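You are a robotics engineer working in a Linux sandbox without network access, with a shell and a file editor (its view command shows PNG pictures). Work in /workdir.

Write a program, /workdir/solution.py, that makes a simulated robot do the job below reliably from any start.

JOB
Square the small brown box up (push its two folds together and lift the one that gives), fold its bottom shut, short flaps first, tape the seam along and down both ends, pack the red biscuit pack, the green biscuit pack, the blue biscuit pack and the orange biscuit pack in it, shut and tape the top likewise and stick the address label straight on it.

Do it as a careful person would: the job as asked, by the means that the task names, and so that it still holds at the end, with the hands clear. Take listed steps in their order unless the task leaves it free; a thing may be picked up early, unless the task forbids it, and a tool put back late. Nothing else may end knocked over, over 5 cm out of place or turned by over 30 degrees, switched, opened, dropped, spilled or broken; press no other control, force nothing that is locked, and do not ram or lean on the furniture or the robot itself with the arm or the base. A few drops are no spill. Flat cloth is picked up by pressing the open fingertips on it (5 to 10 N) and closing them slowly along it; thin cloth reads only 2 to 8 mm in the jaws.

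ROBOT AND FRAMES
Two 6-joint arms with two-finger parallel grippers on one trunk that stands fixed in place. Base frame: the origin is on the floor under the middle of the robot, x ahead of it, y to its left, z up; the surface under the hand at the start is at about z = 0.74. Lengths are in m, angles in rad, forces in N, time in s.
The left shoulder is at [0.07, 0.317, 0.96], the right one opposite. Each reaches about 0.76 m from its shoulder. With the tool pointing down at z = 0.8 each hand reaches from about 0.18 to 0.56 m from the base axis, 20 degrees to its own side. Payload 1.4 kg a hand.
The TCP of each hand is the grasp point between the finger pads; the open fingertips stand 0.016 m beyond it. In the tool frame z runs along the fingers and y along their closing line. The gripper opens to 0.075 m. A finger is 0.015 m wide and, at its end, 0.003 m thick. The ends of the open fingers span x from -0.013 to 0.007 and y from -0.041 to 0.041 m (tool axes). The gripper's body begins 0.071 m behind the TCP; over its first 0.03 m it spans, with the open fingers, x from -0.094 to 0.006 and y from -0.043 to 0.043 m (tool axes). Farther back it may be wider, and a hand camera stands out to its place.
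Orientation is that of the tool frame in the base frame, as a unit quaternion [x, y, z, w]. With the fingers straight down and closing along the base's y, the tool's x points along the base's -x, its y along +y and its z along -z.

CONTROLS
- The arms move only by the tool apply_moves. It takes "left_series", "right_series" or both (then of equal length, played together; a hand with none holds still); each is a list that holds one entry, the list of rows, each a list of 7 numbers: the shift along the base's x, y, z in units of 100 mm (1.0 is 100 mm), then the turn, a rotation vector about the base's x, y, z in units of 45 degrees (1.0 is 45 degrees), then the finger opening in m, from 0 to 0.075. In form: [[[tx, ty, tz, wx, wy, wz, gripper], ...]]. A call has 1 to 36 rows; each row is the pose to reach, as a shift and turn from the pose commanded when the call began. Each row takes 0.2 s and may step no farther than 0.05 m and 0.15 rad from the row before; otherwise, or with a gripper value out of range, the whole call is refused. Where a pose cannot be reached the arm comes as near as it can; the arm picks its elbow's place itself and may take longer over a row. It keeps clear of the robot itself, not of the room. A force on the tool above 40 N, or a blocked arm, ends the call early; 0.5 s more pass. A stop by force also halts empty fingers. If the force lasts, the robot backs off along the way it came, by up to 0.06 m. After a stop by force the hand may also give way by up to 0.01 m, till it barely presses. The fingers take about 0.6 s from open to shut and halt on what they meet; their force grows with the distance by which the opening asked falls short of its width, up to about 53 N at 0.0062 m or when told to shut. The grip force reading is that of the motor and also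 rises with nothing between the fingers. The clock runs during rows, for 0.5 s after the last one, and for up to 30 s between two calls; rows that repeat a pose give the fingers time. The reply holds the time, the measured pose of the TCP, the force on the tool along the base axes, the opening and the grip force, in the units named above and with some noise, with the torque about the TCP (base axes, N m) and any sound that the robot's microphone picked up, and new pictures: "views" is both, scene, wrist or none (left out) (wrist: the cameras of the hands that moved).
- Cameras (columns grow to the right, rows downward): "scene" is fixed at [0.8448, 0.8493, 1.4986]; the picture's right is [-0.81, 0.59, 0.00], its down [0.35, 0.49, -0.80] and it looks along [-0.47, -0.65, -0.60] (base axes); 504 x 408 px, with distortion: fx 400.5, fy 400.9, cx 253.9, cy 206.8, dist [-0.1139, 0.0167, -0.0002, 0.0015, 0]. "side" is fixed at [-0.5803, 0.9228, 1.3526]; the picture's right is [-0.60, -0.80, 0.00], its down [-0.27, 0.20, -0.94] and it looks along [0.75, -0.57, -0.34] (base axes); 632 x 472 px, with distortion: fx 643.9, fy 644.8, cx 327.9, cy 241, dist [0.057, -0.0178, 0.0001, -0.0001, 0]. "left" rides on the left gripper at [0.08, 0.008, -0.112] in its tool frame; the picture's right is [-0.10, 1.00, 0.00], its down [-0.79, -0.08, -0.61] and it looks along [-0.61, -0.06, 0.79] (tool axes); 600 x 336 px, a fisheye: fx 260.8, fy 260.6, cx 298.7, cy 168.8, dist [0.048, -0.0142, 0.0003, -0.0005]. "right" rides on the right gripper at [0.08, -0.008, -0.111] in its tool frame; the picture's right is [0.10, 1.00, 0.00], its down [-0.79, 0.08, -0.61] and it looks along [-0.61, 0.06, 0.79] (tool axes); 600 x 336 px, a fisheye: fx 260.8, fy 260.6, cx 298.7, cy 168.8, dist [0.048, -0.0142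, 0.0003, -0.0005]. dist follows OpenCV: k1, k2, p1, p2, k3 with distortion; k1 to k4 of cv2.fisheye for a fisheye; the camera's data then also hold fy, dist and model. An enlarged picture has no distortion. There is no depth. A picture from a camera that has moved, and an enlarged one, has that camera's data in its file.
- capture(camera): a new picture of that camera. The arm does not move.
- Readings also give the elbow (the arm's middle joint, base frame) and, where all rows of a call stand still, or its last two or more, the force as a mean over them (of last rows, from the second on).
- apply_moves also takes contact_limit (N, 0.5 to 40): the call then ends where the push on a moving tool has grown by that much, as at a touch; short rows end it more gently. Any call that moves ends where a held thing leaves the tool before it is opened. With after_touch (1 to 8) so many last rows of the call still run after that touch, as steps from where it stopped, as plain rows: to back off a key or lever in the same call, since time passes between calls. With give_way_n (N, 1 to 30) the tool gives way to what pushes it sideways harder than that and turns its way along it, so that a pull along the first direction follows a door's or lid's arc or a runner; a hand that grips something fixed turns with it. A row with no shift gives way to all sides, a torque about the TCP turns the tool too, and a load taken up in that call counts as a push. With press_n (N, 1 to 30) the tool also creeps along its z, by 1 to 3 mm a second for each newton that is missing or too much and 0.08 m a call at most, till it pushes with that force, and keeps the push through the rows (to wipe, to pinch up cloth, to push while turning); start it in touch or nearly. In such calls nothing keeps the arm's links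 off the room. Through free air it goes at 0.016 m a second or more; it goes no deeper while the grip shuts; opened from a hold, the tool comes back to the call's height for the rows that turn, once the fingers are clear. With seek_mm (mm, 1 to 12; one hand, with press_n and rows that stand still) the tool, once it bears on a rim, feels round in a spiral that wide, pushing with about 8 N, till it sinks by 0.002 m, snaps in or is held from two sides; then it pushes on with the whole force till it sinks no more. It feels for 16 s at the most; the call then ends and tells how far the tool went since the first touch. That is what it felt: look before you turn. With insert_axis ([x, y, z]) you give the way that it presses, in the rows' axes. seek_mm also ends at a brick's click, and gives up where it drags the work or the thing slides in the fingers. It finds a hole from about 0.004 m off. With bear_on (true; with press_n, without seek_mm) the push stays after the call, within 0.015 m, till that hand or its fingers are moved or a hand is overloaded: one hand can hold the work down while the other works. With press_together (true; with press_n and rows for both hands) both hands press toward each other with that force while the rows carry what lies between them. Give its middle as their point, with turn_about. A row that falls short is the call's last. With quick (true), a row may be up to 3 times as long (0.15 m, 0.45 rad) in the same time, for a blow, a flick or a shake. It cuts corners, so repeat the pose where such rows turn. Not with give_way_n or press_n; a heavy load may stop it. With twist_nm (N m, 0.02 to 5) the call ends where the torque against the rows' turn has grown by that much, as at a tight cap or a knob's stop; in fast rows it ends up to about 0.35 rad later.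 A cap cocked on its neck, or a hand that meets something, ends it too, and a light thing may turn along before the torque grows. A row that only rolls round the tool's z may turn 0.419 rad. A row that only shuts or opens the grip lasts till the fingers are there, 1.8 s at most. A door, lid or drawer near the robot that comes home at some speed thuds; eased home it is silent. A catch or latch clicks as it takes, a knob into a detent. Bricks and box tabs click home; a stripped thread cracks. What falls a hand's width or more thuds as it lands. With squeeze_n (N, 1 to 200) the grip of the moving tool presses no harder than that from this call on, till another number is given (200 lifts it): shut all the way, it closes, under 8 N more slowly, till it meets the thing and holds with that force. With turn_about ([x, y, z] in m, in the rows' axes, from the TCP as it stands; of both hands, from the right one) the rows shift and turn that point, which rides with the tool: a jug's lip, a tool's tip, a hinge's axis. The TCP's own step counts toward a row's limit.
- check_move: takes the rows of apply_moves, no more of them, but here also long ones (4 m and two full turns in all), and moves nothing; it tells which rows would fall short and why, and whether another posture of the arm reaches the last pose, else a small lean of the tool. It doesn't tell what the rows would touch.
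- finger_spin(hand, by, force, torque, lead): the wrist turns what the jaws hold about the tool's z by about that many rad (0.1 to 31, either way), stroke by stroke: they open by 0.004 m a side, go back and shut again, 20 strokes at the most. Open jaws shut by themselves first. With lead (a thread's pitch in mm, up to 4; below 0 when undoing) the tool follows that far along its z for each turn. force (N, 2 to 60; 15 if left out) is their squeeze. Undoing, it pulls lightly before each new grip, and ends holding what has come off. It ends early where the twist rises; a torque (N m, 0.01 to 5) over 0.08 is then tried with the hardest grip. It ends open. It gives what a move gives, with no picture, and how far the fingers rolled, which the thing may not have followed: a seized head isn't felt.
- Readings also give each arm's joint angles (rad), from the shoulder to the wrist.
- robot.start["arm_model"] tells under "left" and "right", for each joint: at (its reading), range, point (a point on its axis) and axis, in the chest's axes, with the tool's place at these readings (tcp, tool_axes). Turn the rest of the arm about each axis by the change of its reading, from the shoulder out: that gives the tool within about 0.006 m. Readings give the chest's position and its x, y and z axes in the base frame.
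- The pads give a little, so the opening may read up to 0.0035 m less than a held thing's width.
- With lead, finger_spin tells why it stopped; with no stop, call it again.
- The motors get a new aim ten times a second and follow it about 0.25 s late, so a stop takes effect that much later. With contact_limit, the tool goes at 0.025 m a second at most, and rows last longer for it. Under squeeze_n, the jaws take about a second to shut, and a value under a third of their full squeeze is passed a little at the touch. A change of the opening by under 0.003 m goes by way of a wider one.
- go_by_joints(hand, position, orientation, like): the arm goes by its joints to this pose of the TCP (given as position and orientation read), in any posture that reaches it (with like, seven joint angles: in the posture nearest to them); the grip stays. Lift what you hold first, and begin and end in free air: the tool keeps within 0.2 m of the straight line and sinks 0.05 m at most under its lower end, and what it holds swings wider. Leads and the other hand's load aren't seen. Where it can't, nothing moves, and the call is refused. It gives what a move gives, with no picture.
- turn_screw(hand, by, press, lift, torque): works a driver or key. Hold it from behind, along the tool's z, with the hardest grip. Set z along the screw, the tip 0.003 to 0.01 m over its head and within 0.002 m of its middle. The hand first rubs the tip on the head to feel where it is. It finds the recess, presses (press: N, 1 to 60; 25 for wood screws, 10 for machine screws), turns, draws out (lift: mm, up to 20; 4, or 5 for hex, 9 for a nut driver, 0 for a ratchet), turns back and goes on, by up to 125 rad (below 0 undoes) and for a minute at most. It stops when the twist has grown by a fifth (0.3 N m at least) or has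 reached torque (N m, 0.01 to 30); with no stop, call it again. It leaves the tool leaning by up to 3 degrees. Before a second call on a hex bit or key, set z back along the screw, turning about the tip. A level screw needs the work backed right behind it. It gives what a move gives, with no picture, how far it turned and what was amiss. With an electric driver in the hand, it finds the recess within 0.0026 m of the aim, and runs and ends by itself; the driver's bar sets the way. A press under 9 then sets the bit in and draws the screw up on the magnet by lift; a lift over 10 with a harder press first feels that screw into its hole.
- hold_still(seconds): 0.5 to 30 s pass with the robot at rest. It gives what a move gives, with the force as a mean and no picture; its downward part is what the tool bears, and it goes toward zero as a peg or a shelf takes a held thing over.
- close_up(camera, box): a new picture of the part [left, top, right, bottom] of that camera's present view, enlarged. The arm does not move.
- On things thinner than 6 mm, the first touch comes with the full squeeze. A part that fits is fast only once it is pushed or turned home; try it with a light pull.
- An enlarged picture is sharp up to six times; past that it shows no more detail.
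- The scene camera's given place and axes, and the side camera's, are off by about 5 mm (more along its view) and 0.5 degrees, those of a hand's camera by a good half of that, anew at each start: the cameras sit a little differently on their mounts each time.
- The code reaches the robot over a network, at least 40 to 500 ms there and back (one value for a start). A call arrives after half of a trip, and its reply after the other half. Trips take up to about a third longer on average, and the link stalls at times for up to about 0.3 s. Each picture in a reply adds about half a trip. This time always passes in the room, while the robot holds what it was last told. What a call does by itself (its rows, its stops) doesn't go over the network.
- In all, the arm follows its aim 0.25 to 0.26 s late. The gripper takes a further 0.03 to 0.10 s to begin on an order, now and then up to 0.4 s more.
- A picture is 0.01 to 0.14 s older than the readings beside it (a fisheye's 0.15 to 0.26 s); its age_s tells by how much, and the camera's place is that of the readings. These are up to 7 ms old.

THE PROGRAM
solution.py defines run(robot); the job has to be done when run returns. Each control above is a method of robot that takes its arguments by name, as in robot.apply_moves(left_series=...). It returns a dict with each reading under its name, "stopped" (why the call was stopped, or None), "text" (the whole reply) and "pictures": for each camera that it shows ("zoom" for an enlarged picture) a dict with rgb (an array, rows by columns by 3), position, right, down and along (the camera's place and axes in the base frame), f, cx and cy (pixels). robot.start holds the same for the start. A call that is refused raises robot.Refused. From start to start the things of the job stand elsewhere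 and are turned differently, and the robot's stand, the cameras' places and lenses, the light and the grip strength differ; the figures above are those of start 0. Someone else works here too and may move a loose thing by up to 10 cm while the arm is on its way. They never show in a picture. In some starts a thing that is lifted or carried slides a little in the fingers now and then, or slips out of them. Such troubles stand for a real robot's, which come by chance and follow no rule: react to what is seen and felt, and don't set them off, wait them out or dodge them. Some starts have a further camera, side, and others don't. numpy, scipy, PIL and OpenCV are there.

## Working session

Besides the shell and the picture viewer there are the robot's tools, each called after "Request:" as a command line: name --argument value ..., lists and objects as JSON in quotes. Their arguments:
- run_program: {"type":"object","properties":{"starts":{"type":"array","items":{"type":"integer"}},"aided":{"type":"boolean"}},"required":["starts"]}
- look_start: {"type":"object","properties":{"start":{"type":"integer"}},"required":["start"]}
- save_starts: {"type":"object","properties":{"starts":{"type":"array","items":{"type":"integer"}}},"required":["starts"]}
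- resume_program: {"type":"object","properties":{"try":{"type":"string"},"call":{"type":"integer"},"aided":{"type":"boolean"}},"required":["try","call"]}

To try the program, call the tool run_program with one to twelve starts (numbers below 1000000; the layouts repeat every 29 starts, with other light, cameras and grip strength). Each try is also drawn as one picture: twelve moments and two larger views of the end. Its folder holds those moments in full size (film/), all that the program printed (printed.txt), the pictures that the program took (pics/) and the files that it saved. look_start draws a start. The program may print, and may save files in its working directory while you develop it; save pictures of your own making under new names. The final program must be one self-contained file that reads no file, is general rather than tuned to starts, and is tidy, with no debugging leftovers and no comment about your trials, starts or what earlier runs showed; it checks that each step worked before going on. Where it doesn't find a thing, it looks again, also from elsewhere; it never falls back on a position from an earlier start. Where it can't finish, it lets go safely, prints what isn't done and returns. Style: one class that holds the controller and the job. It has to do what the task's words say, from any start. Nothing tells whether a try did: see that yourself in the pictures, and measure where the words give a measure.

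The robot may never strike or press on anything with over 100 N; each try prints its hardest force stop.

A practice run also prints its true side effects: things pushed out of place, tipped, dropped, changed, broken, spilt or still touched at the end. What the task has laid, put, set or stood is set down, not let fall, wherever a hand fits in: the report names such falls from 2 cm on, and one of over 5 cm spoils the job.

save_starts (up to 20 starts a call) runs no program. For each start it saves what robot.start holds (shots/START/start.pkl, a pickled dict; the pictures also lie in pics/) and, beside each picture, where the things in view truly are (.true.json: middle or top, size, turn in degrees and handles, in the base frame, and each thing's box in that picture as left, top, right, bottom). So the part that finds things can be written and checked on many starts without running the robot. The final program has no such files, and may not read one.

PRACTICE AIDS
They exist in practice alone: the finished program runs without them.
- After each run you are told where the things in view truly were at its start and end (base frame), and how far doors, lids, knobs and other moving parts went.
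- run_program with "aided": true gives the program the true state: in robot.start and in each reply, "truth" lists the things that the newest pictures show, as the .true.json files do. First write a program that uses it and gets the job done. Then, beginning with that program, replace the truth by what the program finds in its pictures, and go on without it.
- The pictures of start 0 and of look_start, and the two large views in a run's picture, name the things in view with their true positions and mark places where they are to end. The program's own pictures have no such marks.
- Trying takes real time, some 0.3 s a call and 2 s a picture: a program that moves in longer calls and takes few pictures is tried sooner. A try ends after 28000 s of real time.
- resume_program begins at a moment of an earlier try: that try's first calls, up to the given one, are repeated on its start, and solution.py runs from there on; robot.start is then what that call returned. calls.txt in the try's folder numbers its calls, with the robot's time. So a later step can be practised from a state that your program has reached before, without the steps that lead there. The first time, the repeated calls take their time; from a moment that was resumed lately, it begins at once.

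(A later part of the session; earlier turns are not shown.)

```bash
cd /workdir && cat src/30_fit.py src/35_find.py
```

```text
    # ------------------------------------------------------------------ fitting shapes to pictures

    def edges(self, shot, blur=0):
        """Edge strength in eight directions; blurred, it is taken relative to its surroundings."""
        work = shot.setdefault("work", {})
        if not work:
            image = cv2.GaussianBlur(np.log(shot["rgb"].astype(np.float32) + 20), (0, 0), 0.9)
            gx, gy = (cv2.Sobel(image, cv2.CV_32F, *order) / 8 for order in ((1, 0), (0, 1)))
            maps = np.array([norm(gx * float(cos(a)) + gy * float(sin(a))) for a in np.arange(8) * 22.5])
            level = 0.012 + 2 * np.median(maps[:, ::4, ::4])
            maps = np.maximum(maps - 0.6 * np.roll(maps, 4, 0), 0)
            work["clear"] = self.clear(shot)
            work[0] = maps / (maps + level) * work["clear"]
        if blur not in work:
            def smooth(image, sigma):
                return cv2.GaussianBlur(image, (0, 0), sigma)

            share = smooth(work["clear"], 2 * blur + 3) + 1e-3
            work[blur] = np.array([smooth(m - work["clear"] * smooth(m, 2 * blur + 3) / share, blur) for m in work[0]])
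        return work[blur]

    def clear(self, shot):
        """1 where neither an arm nor the picture's rim is in the way."""
        height, width = shot["rgb"].shape[:2]
        mask = np.pad(np.ones((height - 4, width - 4), np.float32), 2)
        if shot.get("model") == "fisheye":
            rows, columns = np.ogrid[:height, :width]
            mask *= np.hypot(columns - shot["cx"], rows - shot["cy"]) < 290
        eye, axes = camera = self.camera(shot)
        for arm in self.arms:
            own = arm.name == shot["name"]
            balls = self.body(arm, shot["joints"][arm.name], shot["widths"][arm.name])
            balls = balls[(balls[:, :3] - eye) @ axes[:, 2] > 0.055]
            radii = shot["f"] * (balls[:, 3] + (0.002 if own else 0.005)) / norm(balls[:, :3] - eye)
            for middle, radius in zip(self.project(shot, camera, balls[:, :3]), radii):
                cv2.circle(mask, tuple(np.clip(middle, -5000, 5000).astype(int).tolist()), int(radius + 2), 0, -1)
        return mask

    def pixels(self, shot, chosen, known):
        """Where the chosen edge points of each thing fall in the picture."""
        points = [self.outline(self.solids(name, known))[:, seen] for name, seen in chosen.items()]
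        return self.project(shot, self.camera(shot, known), np.concatenate(points, 1))

    def linear(self, shot, names, keys):
        """Visible edge points: pixel, normal, direction, and the pixel's change with each unknown."""
        eye = self.camera(shot)[0]
        chosen = {name: self.in_sight(name, eye) for name in names}
        here, ahead = self.pixels(shot, chosen, self.known)
        owner = np.repeat(names, [seen.sum() for seen in chosen.values()])
        slopes = []
        for key in keys:
            for step in np.eye(len(self.known[key])) * 1e-5:
                slope, known = np.zeros_like(here), {**self.known, key: self.known[key] + step}
                if key in chosen:
                    slope[owner == key] = self.pixels(shot, {key: chosen[key]}, known)[0] - here[owner == key]
                elif key.startswith(shot["name"]):
                    slope = self.pixels(shot, chosen, known)[0] - here
                slopes.append(slope / 1e-5)
        normal = unit(ahead - here)[:, ::-1] * [1, -1]
        keep = ((here > -30) & (here < np.array(shot["rgb"].shape[1::-1]) + 30)).all(1)
        return SimpleNamespace(shot=shot, pixel=here[keep], normal=normal[keep],
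                               direction=np.round(heading(normal[keep].T) / 22.5).astype(int) % 8,
                               slope=np.stack(slopes, -1)[keep])

    def score(self, shot, blur, direction, pixel):
        maps = self.edges(shot, blur)
        x, y = (np.clip(pixel[..., i] + 0.5, 0, maps.shape[2 - i] - 1).astype(int) for i in (0, 1))
        return maps[direction, y, x].sum(-1)

    def search(self, views, root):
        """Draw guesses from the doubt, and narrow down on those whose edges match best."""
        slopes = np.concatenate([np.einsum("ni,nik->nk", view.normal, view.slope) for view in views]) @ root
        sizes, modes = np.linalg.svd(slopes / np.sqrt(len(slopes)), full_matrices=False)[1:]
        modes = modes[:max(1, (sizes > 0.4).sum())]
        moves = [(view.slope[::2] @ root @ modes.T).reshape(-1, len(modes)).T.astype(np.float32) for view in views]
        results = []
        for _ in range(3):
            mean, doubt = np.zeros(len(modes)), np.eye(len(modes))
            for blur in [b for b in (6, 6, 4, 4, 4, 2.5, 2.5, 2.5) if b < norm(sizes)] + [1.5] * 3 + [0.8] * 3:
                guesses = self.random.multivariate_normal(mean, doubt, 500).astype(np.float32)
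                scores = sum(self.score(view.shot, blur, view.direction[::2],
                                        view.pixel[::2] + (guesses @ move).reshape(500, -1, 2))
                             for view, move in zip(views, moves)) - 0.3 / blur * (guesses ** 2).sum(1)
                best = guesses[np.argsort(-scores)[:30]]
                mean, doubt = best.mean(0), 1.1 * np.cov(best.T).reshape(doubt.shape) + 0.15 * doubt
            results.append((scores.max(), mean @ modes))
        return max(results, key=lambda result: result[0])[1]

    def misses(self, view, shift, reach):
        """How far along its normal each point is from the nearest edge, and how strong that is."""
        steps = np.arange(-reach, reach + 0.1, 0.25)
        at = (view.pixel + shift)[:, None] + steps[:, None] * view.normal[:, None]
        profile = map_coordinates(self.edges(view.shot), [view.direction[:, None] + 0 * steps, at[..., 1], at[..., 0]],
                                  order=1)
        profile = cv2.GaussianBlur(profile, (9, 1), 2, borderType=cv2.BORDER_REPLICATE)
        inner = profile[:, 1:-1]
        peaks = np.where((inner >= profile[:, :-2]) & (inner > profile[:, 2:]), inner, 0)
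        best = np.argmax(peaks * np.exp(-0.5 * (steps[1:-1] / (0.6 * reach)) ** 2), 1)
        return steps[1:-1][best], peaks[np.arange(len(best)), best]

    def fit(self, shots, names, least=0.0):
        """Update what is known by the things' edges in the pictures. Gives the share of edges found."""
        keys = list(names) + [key for key in self.known if key.startswith(tuple(shot["name"] for shot in shots))]
        slots = np.concatenate([self.slots[key] for key in keys])
        root = np.linalg.cholesky(self.doubt[np.ix_(slots, slots)] + 1e-12 * np.eye(len(slots)))
        spread = np.linalg.solve(root, self.doubt[slots]).T
        before, z = self.known, np.zeros(len(slots))
        for reaches in ((), (4, 4, 3), (3, 2.5, 2.5)):
            views = [view for view in (self.linear(shot, names, keys) for shot in shots) if len(view.pixel) > 2]
            if sum(len(view.pixel) for view in views) < 10:
                self.known = before
                return 0.0
            step = np.zeros(len(z)) if reaches else self.search(views, root)
            slopes = np.concatenate([np.einsum("ni,nik->nk", view.normal, view.slope) for view in views]) @ root
            for reach in reaches:
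                miss, strength = np.concatenate([self.misses(view, view.slope @ root @ step, reach) for view in views], 1)
                weight = np.clip(2 * strength - 0.3, 0, 1) / (1 + (2.5 * miss / reach) ** 2) / self.NOISE ** 2
                sure = np.eye(len(z)) + slopes.T @ (weight[:, None] * slopes)
                step += np.linalg.solve(sure, slopes.T @ (weight * miss) - z - step)
            z += step
            self.known = {key: value + spread[self.slots[key]] @ z for key, value in before.items()}
        clear = np.concatenate([map_coordinates(view.shot["work"]["clear"], view.pixel.T[::-1], order=0)
                                for view in views])
        share = ((strength > 0.25) & (np.abs(miss) < 1.6)).sum() / (clear.sum() + 8)
        if share < least:
            self.known = before
        else:
            self.doubt = self.doubt - spread @ (np.eye(len(z)) - np.linalg.inv(sure)) @ spread.T
        return share

    # ------------------------------------------------------------------ finding things

    def tint(self, shot, name):
        """How strongly each pixel has the colour of that pack."""
        hue, leeway = self.PACKS[name]
        hsv = cv2.cvtColor(shot["rgb"].astype(np.float32), cv2.COLOR_RGB2HSV)
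        tint = cv2.blur(hsv[..., 1] * hsv[..., 2] * np.exp(-(wrap(hsv[..., 0] - hue) / leeway) ** 2), (9, 9))
        return tint / max(np.percentile(tint, 99.7), 20)

    def scan(self, shots, name, radius, turn):
        """The best few places and yaws for a thing within radius and turn of where it is expected."""
        start, found = self.known[name], []
        steps = np.arange(-radius, radius + 1e-6, 0.005)
        shifts = np.stack(np.meshgrid(steps, steps, [0]), -1).reshape(-1, 1, 3)
        tints = [self.tint(shot, name) if name in self.PACKS else None for shot in shots]
        reach = norm(self.outline(self.solids(name, self.known))[0] - start[:3]).max()
        for yaw in start[3] + np.linspace(-turn, turn, 1 + 2 * int(turn * DEG * reach / 0.008)):
            self.known[name] = np.r_[start[:3], yaw, start[4:]]
            scores = 0
            for shot, tint in zip(shots, tints):
                camera = self.camera(shot)
                points = self.outline(self.solids(name, self.known))[:, self.in_sight(name, camera[0], alone=True)]
                points = points[:, self.random.permutation(points.shape[1])[:140]]
                here, ahead = self.project(shot, camera, points)
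                direction = np.round(heading((ahead - here).T) / 22.5 + 4).astype(int) % 8
                blur = max(1.5, round(0.0025 * shot["f"] / norm(start[:3] - camera[0])))
                pixel = self.project(shot, camera, points[0] + shifts)
                scores = scores + self.score(shot, blur, direction, pixel) / len(here)
                if tint is not None:
                    inside = (pixel + pixel.mean(1, keepdims=True)) / 2
                    scores += 0.3 * map_coordinates(tint, inside[:, :20].T[::-1], order=0).mean(0)
            found += [(scores[i], np.r_[start[:3] + shifts[i, 0], yaw, start[4:]]) for i in np.argsort(-scores)[:6]]
        self.known[name], best = start, []
        found.sort(key=lambda item: -item[0])
        twins = [self.known[other] for other in self.things if other != name and {name, other} <= set(self.PACKS)]
        found = [item for item in found if all(norm(item[1][:3] - twin[:3]) > 0.03 for twin in twins)]
        for score, values in found:
            if score >= 0.75 * found[0][0] and all(
                    norm(values[:2] - other[:2]) > 0.012 or abs(wrap(values[3] - other[3])) > 10 for other in best):
                best.append(values)
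        return best[:4]

    def find(self, shots, name, radius=0.0, turn=0.0):
        """Fit a thing where it is expected and, if that is poor, search round about. Gives the share of edges found."""
        known, doubt = self.known, self.doubt
        results = [] if turn > 45 else [(self.fit(shots, [name]), self.known, self.doubt)]
        if radius and not (results and results[0][0] > 0.78):
            spread = np.sqrt(np.diag(doubt))[self.slots[name]]
            spread[[0, 1, 3]] = 0.004, 0.004, 2
            self.known = dict(known)
            for values in self.scan(shots, name, radius, turn):
                self.known, self.doubt = dict(known), doubt.copy()
                self.assume(name, values, spread)
                results.append((self.fit(shots, [name]) - 0.02 * len(results), self.known, self.doubt))
        share, self.known, self.doubt = max(results + [(self.SURE, known, doubt)], key=lambda result: result[0])
        return share if share > self.SURE else 0.0

    def choose(self, shots, name, guesses, radius, turn):
        """Find a thing that may be in several states; each guess sets one up. Gives the one that fits best, or None."""
        known, doubt = self.known, self.doubt
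        results = [(0.01, None, known, doubt, dict(self.things), dict(self.shapes))]
        for i, guess in enumerate(guesses):
            self.known, self.doubt = dict(known), doubt.copy()
            guess()
            share = self.find(shots, name, radius, turn)
            results.append((share, i, self.known, self.doubt, dict(self.things), dict(self.shapes)))
        _, best, self.known, self.doubt, self.things, self.shapes = max(results, key=lambda result: result[0])
        return best

    def shots(self, cameras, point=None, radius=0.2):
        """Pictures of the resting robot's cameras, those of the fixed ones enlarged round point."""
        self.call("hold_still", seconds=0.5)
        for arm in self.arms:
            self.assume(arm.name + " play", np.zeros(6), self.PLAY)
        return [self.picture(name, point if name in self.fixed else None, radius) for name in cameras]

    def glance(self, name, cameras=("scene", "left", "right"), radius=0.0):
        """Look for a thing from where the hands are."""
        points = self.outline(self.solids(name, self.known))[0]
        middle = (points.min(0) + points.max(0)) / 2
        shots = self.shots(cameras, middle, norm(points - middle).max() + 0.03 + radius / 2)
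        return self.find(shots, name, radius, 30)

    def see(self, name, cameras=("scene", "left", "right")):
        """Look for a thing that may have been moved, if need be with the hands out of the way."""
        if not (self.glance(name, cameras, 0.12) or self.glance(name, sorted({*self.fixed, *cameras}), 0.12)):
            self.stand_back()
            if not self.glance(name, (*self.fixed, "left", "right"), 0.16):
                raise RuntimeError(f"cannot find the {name}")

    def come_to(self, name, cameras, move):
        """Move up to a thing and look at it again, until it is where it was thought to be."""
        for _ in range(4):
            values = self.known[name]
            self.assume(name, values, self.LOOSE if name in self.PACKS else self.ON_TABLE + (1,) * (len(values) - 6))
            move()
            aims = [arm.aim for arm in self.arms]
            self.see(name, cameras)
            change = self.known[name] - values
            if norm(change[:2]) < 0.015 and abs(change[3]) < 8 and all(
                    arm.aim is aimed for arm, aimed in zip(self.arms, aims)):
                return
        raise RuntimeError(f"the {name} does not stay in its place")

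    # ------------------------------------------------------------------ holding things

    def grasped(self, arm, name, weight, centre=ZERO):
        """Note the tool's pose in the frame of the thing that it holds."""
        (p, axes), (middle, frame) = self.pose(arm), self.placed(name)
        arm.holds, arm.grasp = name, (frame.T @ (p - middle), frame.T @ axes)
        arm.load = weight, arm.grasp[1].T @ (centre - arm.grasp[0])

    @staticmethod
    def carrying(arm, place, frame, point=ZERO):
        """The tool pose that puts that point of the held thing at place."""
        return place + frame @ (arm.grasp[0] - point), frame @ arm.grasp[1]

    def carried(self, arm, point=ZERO):
        """Where that point of the held thing is, and the thing's axes."""
        p, axes = self.pose(arm)
        frame = axes @ arm.grasp[1].T
        return p + frame @ (point - arm.grasp[0]), frame

    def check_grasp(self, arm, name, cameras):
        """See how the thing sits in the fingers now. Gives whether it was seen."""
        weight, centre = arm.load[0], arm.grasp[0] + arm.grasp[1] @ arm.load[1]
        if self.width(arm) < 0.01:
            raise RuntimeError(f"the {name} is not in the hand")
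        for scale, more in ((1, ()), (3, self.fixed)):
            middle, frame = self.carried(arm)
            self.expect(name, middle, 0, frame, scale * np.array(self.IN_HAND))
            if self.glance(name, sorted({*cameras, *more})):
                self.grasped(arm, name, weight, centre)
                return True
        return False

    def close_on(self, arm, name, low, high, squeeze):
        """Lower the open hand round a thing and shut it, unless a finger lands on it."""
        p, axes = self.carrying(arm, *self.placed(name))
        opening = arm.aim[2]
        self.go(arm, (p + 0.03 * UP, axes), (p,), step=0.012, hold=1)
        if self.pose(arm)[0][2] < p[2] + 0.008:
            self.go(arm, (None, None, 0), hold=5, squeeze_n=squeeze)
            if low < self.width(arm) < high:
                return
            self.go(arm, (None, None, opening), hold=2)
        self.go(arm, self.easy(arm, p + 0.07 * UP, axes))
        raise RuntimeError(f"missed the {name}")

    def let_go(self, arm, opening):
        arm.load, arm.lever = None, ZERO
        self.go(arm, (), hold=1)
        self.go(arm, (None, None, opening), hold=2)
```

```bash
cd /workdir && cat src/60_flaps.py src/70_tape.py
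```

```text
    # ------------------------------------------------------------------ shutting the flaps

    def take_frame(self):
        """The middle of the standing box's rim, and its axes: x away from the robot, y along the seam."""
        self.rim, self.frame = self.known["box"][:3] + 0.048 * UP, rz(self.known["box"][3])

    def at_short(self, arm, angle, force=0.0):
        """A fingertip on the outside of a short flap."""
        out = arm.side * self.frame[:, 1]
        along, normal = UP * cos(angle) - out * sin(angle), out * cos(angle) + UP * sin(angle)
        axes = self.frame @ inward(arm, np.interp(angle, [0, 90, 140], [50, 25, 5]), 8 * (arm.side < 0))
        tip = self.rim - self.CARD * UP + 0.11 * out - 0.025 * self.frame[:, 0] + 0.045 * along + 0.006 * normal
        return *by_tip(axes, tip), 0, -force * normal

    def at_far(self, angle, grip=0.0, force=ZERO, radius=0.05, y=0.086):
        """The left hand's pinch on the side of the far long flap."""
        flap = self.frame @ ry(-angle)
        tip = self.rim + self.frame @ [0.075, y, 0] + flap @ [self.CARD / 2, 0, radius]
        return *by_tip(flap @ aim(-90, 69), tip, 0, 0.008), grip, force

    def at_near(self, angle, force=0.0, up=0.0):
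        """The right fingertips on the outside of the near long flap."""
        flap = self.frame @ ry(angle)
        tip = self.rim + self.frame @ [-0.075, 0, up] + flap @ [-self.CARD - 0.002 * cos(angle), 0, 0.06]
        return *by_tip(self.frame @ aim(30, np.interp(angle, [0, 90], [60, 50])), tip), 0, force * flap[:, 0]

    def astride(self, angle, force=0.0, up=0.0, y=0.04, tilt=55):
        """The open left hand with one finger on the far long flap and, once that is flat, one on the near."""
        flap = self.frame @ ry(-angle)
        tip = self.rim + self.frame @ [0.0765, y, up] + flap @ [self.CARD, 0, 0.055]
        return *by_tip(self.frame @ aim(-90, tilt), tip, 0.024), 0.045, -force * flap[:, 0]

    def see_flaps(self, upper, loose, wide=False, at=None, yaw=None, doubt=1.0):
        """Look at the standing box, whose upper flaps should be at these angles."""
        if at is None:
            at, yaw = self.rim, heading(self.frame[:, 0])
        self.expect_box(at, yaw, 0, self.known["box"][6] / 2, upper, self.lower, loose, doubt)
        found = self.see("box") if wide else self.glance("box")
        self.take_frame()
        return found

    def fold_shorts(self):
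        """Fold both short flaps well past flat, so that they spring back less."""
        def ready():
            self.take_frame()
            self.both(lambda arm: (*self.easy(arm, self.at_short(arm, -25)[0] + 0.06 * UP, self.at_short(arm, -25)[1]), 0))

        self.lower, self.taped = 90 if self.known["box"][2] < 0.82 else 0, False
        self.come_to("box", ("scene", "left", "right"), ready)
        self.take_frame()
        over = 130 if self.lower else 135
        self.both(lambda arm: self.at_short(arm, -25))
        self.both(lambda arm: [self.at_short(arm, angle, 1.5) for angle in np.linspace(-25, over, 15)], step=0.008, hold=2)
        self.both(lambda arm: [self.at_short(arm, angle) for angle in np.linspace(over, 60, 8)], step=0.008)
        side = self.frame[:, 1]
        self.move((self.left.aim[0] + 0.08 * UP + 0.07 * side, self.frame @ inward(self.left, 50, 20)),
                  (self.right.aim[0] + 0.08 * UP - 0.02 * side, self.frame @ inward(self.right, 45, 15)))
        self.see_flaps((0, 67, 0, 67), (3, 8, 3, 8), True)
        if min(self.known["box"][[8, 10]]) < 45:
            raise RuntimeError("the short flaps do not stay folded")

    def tow(self, x, yaw, upper, loose):
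        """Move and turn the box by its pinched far flap, and once more by as much as it lags."""
        goal = end = np.array([x, self.spot[1] - 0.01, yaw])
        start = np.array([*self.rim[:2], heading(self.frame[:, 0])])
        for _ in range(2):
            way = []
            for x, y, yaw in np.linspace(start, end, 5):
                self.rim, self.frame = np.array([x, y, self.rim[2]]), rz(yaw)
                way.append(self.at_far(upper[0]))
            self.go(self.left, *way, step=0.012, turn=3.4)
            self.see_flaps(upper, loose)
            lag = goal - [*self.rim[:2], heading(self.frame[:, 0])]
            if lag[2] < 3.5:
                return
            start, end = end, end + np.clip(lag, [-0.015, -0.015, 0], [0.015, 0.015, 10])

    def review_flaps(self):
        """Look for the standing box anew, with its upper flaps anywhere."""
        self.review(*[dict(upper=upper, lower=self.lower, loose=[8] * 4) for upper in (
            (0, 0, 0, 0), (0, 30, 0, 30), (0, 62, 0, 62), (30, 80, 0, 80), (30, 86, 50, 86), (50, 88, 50, 88), [89] * 4)])

    def pinch_far(self, angle):
        left = self.left
        self.move([self.at_far(max(angle, 15), 0.045, radius=0.09, y=0.155), self.at_far(angle, 0.045, radius=0.07, y=0.145)],
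                  (self.rim + [-0.06, -0.2, 0.12], aim(10, 30)))
        self.go(left, self.at_far(angle, 0.045), step=0.01)
        self.go(left, self.at_far(angle), hold=4, squeeze_n=30)
        if not 0.001 < self.width(left) < 0.008:
            raise RuntimeError("missed the far flap")

    def fold_far(self):
        """Fold the pinched far flap halfway, while the right hand keeps both short flaps down."""
        left, right = self.arms
        self.tow(0.41, 28, (0, 67, 0, 67), (3, 8, 3, 8))
        p, axes = by_tip(self.frame @ aim(-85, -33.5), self.rim + self.frame @ [-0.025, 0.055, 0])
        above = [(p + 0.06 * UP, rot(-6 * self.frame[:, 1]) @ axes, 0, ZERO),
                 (p + 0.11 * UP - 0.01 * self.frame[:, 0], rot(-18 * self.frame[:, 1]) @ axes, 0)]
        self.go(right, *above[::-1])
        self.go(right, (p - 0.006 * UP, axes, 0, -2 * UP), step=0.01)
        self.go(left, *[self.at_far(angle, 0, -3 * UP) for angle in (0, 15, 30, 43)], step=0.008, turn=3.4)
        self.go(right, *above, (self.rim + [-0.02, -0.17, 0.13], aim(60, 50)), step=0.015)

    def fold_near(self, begun):
        """Push the near flap flat from the angle begun, against the pinched far flap, and let that go."""
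        left, right = self.arms
        self.go(left, *[self.at_far(angle, 0, -3 * UP) for angle in (50, 55)], step=0.008, turn=3.4)
        self.tow(0.44, self.taping_yaw, (55, 87, begun, 87), (6, 4, 3, 4))
        away, angles = self.frame[:, 0], [angle for angle in (0, 10, 20, 30, 45, 60, 75, 90) if angle > begun - 10]
        self.go(right, self.at_near(begun - 25, up=0.04), self.at_near(begun - 20), step=0.015)
        self.move([self.at_far(np.interp(angle, [35, 60], [55, 50]), 0, -3 * UP - 5 * cos(angle) * (angle > 0) * away)
                   for angle in angles],
                  [self.at_near(angle, 6 * (angle > 0)) for angle in angles], step=0.008)
        self.go(right, (None, None, None, -9 * UP))
        self.go(left, self.at_far(50), self.at_far(40), *[self.at_far(38, 0.03)] * 3,
                self.at_far(38, 0.03, radius=0.08, y=0.14), step=0.01)

    def flatten_far(self, begun):
        """Push the far flap flat from the angle begun, and take the near one over from the right hand."""
        left, right = self.arms
        self.go(left, self.astride(begun - 7, up=0.05, y=0.1), step=0.012)
        self.see_flaps((begun, 90, 88, 90), (8, 2, 4, 2))
        if self.known["box"][9] < 78:
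            raise RuntimeError("the near flap is not down")
        self.go(left, self.astride(begun - 7, up=0.04), self.astride(begun - 7), step=0.012)
        steps = (36, 1), (48, 2), (60, 3.5), (75, 5), (90, 6), (90, 11)
        self.go(left, *[self.astride(*step) for step in steps if step[0] > begun], step=0.008)
        self.go(right, (right.aim[0] + 0.04 * UP - 0.03 * self.frame[:, 0], None, None, ZERO),
                (self.rim + [-0.02, -0.22, 0.08], aim(60, 45)))

    def fold_longs(self):
        """Fold the long flaps over the short ones, and end with the left hand holding both down."""
        far, _, near, _ = self.known["box"][7:11]
        if min(far, near) > 75:
            self.turn_box(self.taping_yaw)
            self.swing(self.right, *self.watch(self.right))
            self.swing(self.left, *self.astride(90, up=0.05, tilt=28)[:3])
        elif near > 40:
            self.go(self.right, (self.rim + [-0.02, -0.17, 0.13], aim(60, 50), 0), self.at_near(near - 20, up=0.04))
            self.go(self.right, self.at_near(near - 15), *[self.at_near(angle, angle / 15) for angle in (60, 75, 90)],
                    self.at_near(90, 9), step=0.008)
            self.flatten_far(far)
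        else:
            self.pinch_far(far)
            if near < 15:
                self.fold_far()
            self.fold_near(0 if near < 15 else near)
            self.flatten_far(32)
        self.go(self.left, self.astride(90, 11, tilt=28), self.astride(90, 20, tilt=28))
        if not self.see_flaps([88] * 4, (4, 2, 4, 2)) or min(self.known["box"][[7, 9]]) < 80:
            raise RuntimeError("the long flaps are not flat")

    # ------------------------------------------------------------------ taping

    @staticmethod
    def gun_grasp(reverse):
        """The tool's pose in the gun's frame; the reversed grip is the one to tape with."""
        return (np.array([0.04, 0, -0.006]), aim(180, -12)) if reverse else (np.array([0.035, 0, -0.006]), aim(0, 15))

    def gun_margin(self, reverse, place, frame):
        return self.inverse(self.right, *self.carrying(SimpleNamespace(grasp=self.gun_grasp(reverse)), place, frame))[1]

    def grab_gun(self, reverse):
        """Take the lying gun by its handle."""
        right = self.right
        right.grasp = self.gun_grasp(reverse)

        def above():
            p, axes = self.carrying(right, *self.placed("gun"))
            self.swing(right, *self.easy(right, p + 0.06 * UP, axes), 0.055)

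        self.come_to("gun", ("scene", "right"), above)
        self.close_on(right, "gun", 0.017, 0.03, 200)
        self.grasped(right, "gun", 4, np.array([0.1175, 0.0255, 0]))

    def put_gun(self, place, yaw):
        """Set the gun down on its side, from just over that place."""
        right = self.right
        self.go(right, *[self.carrying(right, place + height * UP, rz(yaw)) for height in (0.03, 0)], step=0.015)
        self.let_go(right, 0.055)
        self.go(right, self.easy(right, right.aim[0] + 0.08 * UP, right.aim[1]))
        self.expect("gun", place, yaw)
        self.see("gun", ("scene", "right"))

    def shift_gun(self, place, yaw, close):
        """Bring the lying gun to that place, with a grip that reaches both, if need be by way of its stand."""
        right, (start, frame) = self.right, self.placed("gun")
        turn = wrap(yaw - heading(frame[:, 0]))
        if norm(place - start) < close and abs(turn) < 500 * close:
            return
        reverse = self.gun_margin(False, start, frame) < min(0.05, self.gun_margin(True, start, frame))
        if self.gun_margin(reverse, place, rz(yaw)) < 0 and abs(wrap(yaw - self.gun_stand()[1])) > 1:
            self.turn_gun()
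            return self.shift_gun(place, yaw, close)
        self.grab_gun(reverse)
        start, frame = self.placed("gun")
        self.gun_home = self.gun_home or (start, heading(frame[:, 0]))
        self.go(right, self.carrying(right, start + 0.035 * UP, frame), step=0.015)
        self.swing(right, *self.carrying(right, place + 0.035 * UP, rz(yaw)), step=0.015, turn=4.6)
        self.check_grasp(right, "gun", ("scene", "right"))
        self.put_gun(place, yaw)

    def gun_stand(self):
        """Where the gun lies between the seams: across the arm, so that both grips reach it."""
        place = self.known["tape board"][:3] * FLAT + [-0.095, -0.083, 0.777]
        return place, np.clip(heading(place - [0.06, -0.3, 0]) + 97, 62, 85)

    def turn_gun(self):
        self.shift_gun(*self.gun_stand(), 0.03)

    def return_gun(self):
        for _ in range(2):
            self.shift_gun(*self.gun_home, 0.015)

    def gun_upright(self, place, steep, yaw):
        """The tool pose that puts the roller at place, with the handle's axis that steep."""
        return self.carrying(self.right, place, rz(yaw) @ ry(steep) @ rx(90), self.ROLLER)

    def fetch_gun(self):
        right = self.right
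        self.turn_gun()
        self.grab_gun(True)
        self.go(right, self.easy(right, right.aim[0] + 0.1 * UP, right.aim[1]), step=0.015)
        self.check_grasp(right, "gun", ("scene", "right"))
        self.swing(right, *self.gun_upright(np.array([0.5, self.spot[1] - 0.26, 0.9]), 75, -45), turn=4.6, step=0.025)
        self.check_grasp(right, "gun", ("scene", "right"))

    def roller(self):
        """The roller's middle: how far along the seam from its start, how high over the rim, how far aside."""
        x, y, z = (self.carried(self.right, self.ROLLER)[0] - self.rim) @ self.frame
        return np.array([y + 0.1135, z, x])

    def roll(self, along, height, steep, force=(0, 0), free=(1, 1, 1), close=1.0, tries=1):
        """Move the roller, and learn from how it misses along the free directions."""
        right, seam = self.right, self.frame[:, 1]
        for _ in range(tries):
            t, z, x = self.miss * free + [along, height, 0]
            p, axes = self.gun_upright(self.rim + self.frame @ [x, t - 0.1135, z], steep, heading(-seam))
            self.go(right, (p, axes, 0, force[0] * seam + force[1] * UP), step=0.006, turn=2.9)
            error = ([along, height, 0] - self.roller()) * free
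            self.miss = self.miss + 0.7 * error
            if np.abs(error).max() < close:
                break
        return self.roller()

    def step_aside(self):
        """Take the left hand off the seam and hold the box at its far edge."""
        away, seam = self.frame[:, 0], self.frame[:, 1]
        p, axes = by_tip(self.frame @ ry(40) @ aim(-90, 17), self.rim + 0.058 * away + 0.002 * UP)
        self.go(self.left, (None, self.frame @ aim(-90, 38), None, ZERO), (self.left.aim[0] + 0.04 * UP + 0.03 * seam,),
                (p + 0.04 * UP + 0.03 * seam + 0.02 * away, axes, 0))
        self.go(self.left, (p + 0.02 * UP,), (p,), (p, axes, 0, -14 * UP), step=0.012)

    def tape_seam(self):
        """Roll the tape up one end, along the seam and down the other end, and cut it there."""
        right, wall, top, still = self.right, (0, 1, 1), (1, 0, 1), (0, 0, 1)
        self.go(right, self.gun_upright(self.rim + self.frame @ [0, -0.175, 0.01], 87, heading(-self.frame[:, 1])))
        if not self.check_grasp(right, "gun", ("scene", "left", "right")):
            raise RuntimeError("the gun has shifted in the hand")
        right.lever, self.miss = right.grasp[1].T @ (self.ROLLER - right.grasp[0]), ZERO
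        self.heard = []
        self.roll(-0.035, -0.039, 87, close=0.004, tries=4)
        self.roll(-0.014, -0.04, 87, free=wall)
        start = self.roll(-0.012, -0.04, 87, (1.5, 0), wall, 0.004, 4)[0]
        for height in (-0.036, -0.026, -0.016, -0.006):
            self.roll(start, height, 87, (6, 0), wall)
        begun, self.heard = self.heard[-1:] == ["rip"], []
        self.roll(start, -0.002, 87, free=wall)
        self.roll(start - 0.004, 0.024, 87, close=0.006, tries=2)
        self.roll(start + 0.024, 0.024, 85, close=0.005, tries=3)
        self.roll(start + 0.025, 0.016, 85, free=top)
        level = self.roll(start + 0.026, 0.014, 85, (0, -1.5), top)[1]
        for along in (0.035, 0.05):
            self.roll(start + along, level, 85, (0, -6.5), top)
        self.roll(start + 0.052, level, 85, (0, -8), still)
        self.step_aside()
        press = 6.5
        for along, steep in ((0.08, 80), (0.11, 75), (0.14, 64), (0.17, 53), (0.2, 42), (0.228, 37)):
            count = len(self.heard)
            self.roll(start + along, level, steep, (0, -press), top)
            if len(self.heard) == count:
                press = min(press + 2, 11)
                self.roll(start + along, level, steep, (0, -press), top)
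        self.roll(start + 0.23, level, 37, free=top)
        end = start + 0.251
        self.roll(end + 0.008, level + 0.003, 37, close=0.006, tries=2)
        self.roll(end + 0.006, -0.008, 37, close=0.005, tries=3)
        self.roll(end, -0.009, 37, free=wall)
        end = self.roll(end - 0.002, -0.01, 37, (-1.5, 0), wall)[0]
        count = len(self.heard)
        for height in (-0.018, -0.028, -0.038):
            self.roll(end, height, 37, (-6, 0), wall)
        self.taped = begun and "snap" not in self.heard[:count + 1] and len(self.heard) > count
        for steep in (47, 55, 63):
            self.roll(end, -0.04, steep, (-5, 0), wall)
            if self.heard[-1:] == ["snap"]:
                break
        self.roll(end, -0.04, steep, free=still)
        self.roll(0.28, -0.038, steep, free=still)

    def stow_gun(self):
        right, (place, yaw) = self.right, self.gun_stand()
        self.swing(right, *self.carrying(right, place + 0.1 * UP, rz(yaw)), turn=4.6, step=0.025)
        self.check_grasp(right, "gun", ("scene", "right"))
        self.put_gun(place, yaw)

    def seek_gun(self, near):
        self.expect("gun", near * FLAT + 0.774 * UP, spread=self.LOOSE)
        if not self.find(self.shots((*self.fixed, "left", "right"), self.known["gun"][:3], 0.35), "gun", 0.2, 180):
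            raise RuntimeError("cannot find the gun")

    def leave_gun(self):
        """Lift both hands off the box and lay the gun on its stand."""
        left, right = self.arms
        self.go(right, self.gun_upright(self.rim + self.frame @ [0, 0.157, 0.045], 67, heading(-self.frame[:, 1])),
                self.gun_upright(np.array([0.46, self.spot[1] - 0.23, 0.95]), 75, -45))
        self.go(left, (left.aim[0] + 0.05 * UP + 0.03 * self.frame[:, 0], None, None, ZERO))
        self.stow_gun()
        self.swing(left, *self.watch(left))
        self.swing(right, *self.watch(right))

    def seam_covered(self):
        """The seam must differ in colour from the card on both sides, wherever a camera sees it from above."""
        self.swing(self.left, *self.aside(self.left))
        points = self.rim + np.array([[(x, y, self.CARD) for x in (-0.011, 0.011, -0.052, 0.052)]
                                      for y in np.linspace(-0.095, 0.095, 9)]) @ self.frame.T
        contrast = np.full(len(points), np.nan)
        for shot in self.shots((*self.fixed, "left", "right"), self.rim, 0.16):
            camera, rgb = self.camera(shot), cv2.blur(shot["rgb"], (3, 3)) + 5.0
            if unit(camera[0] - self.rim)[2] > 0.45:
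                pixel = np.moveaxis(self.project(shot, camera, points), -1, 0)[::-1]
                warmth = map_coordinates(np.log(rgb[..., 0] / rgb[..., 2]), pixel, order=1)
                clear = map_coordinates(self.clear(shot), pixel, order=0).all(1)
                contrast = np.fmax(contrast, np.where(clear, warmth[:, :2].min(1) - warmth[:, 2:].mean(1), np.nan))
        self.swing(self.left, *self.watch(self.left))
        return (contrast < 0.12).sum() < 2

    def is_sealed(self):
        self.review_flaps()
        return self.taped and self.seam_covered()

    def seal(self):
        """Fold the long flaps and tape them."""
        self.fold_longs()
        hold = self.left.aim
        self.attempt(self.fetch_gun, arms=[self.right])
        if norm(self.left.aim[0] - hold[0]) > 0.03:
            raise RuntimeError("the left hand has left the flaps")
        self.go(self.left, hold)  # a stop of either arm takes the push off both
        self.tape_seam()
        self.leave_gun()
        self.see_flaps([89] * 4, [1] * 4, True)
        if not (self.taped and self.seam_covered()):
            raise RuntimeError("the tape does not run from end to end")
```

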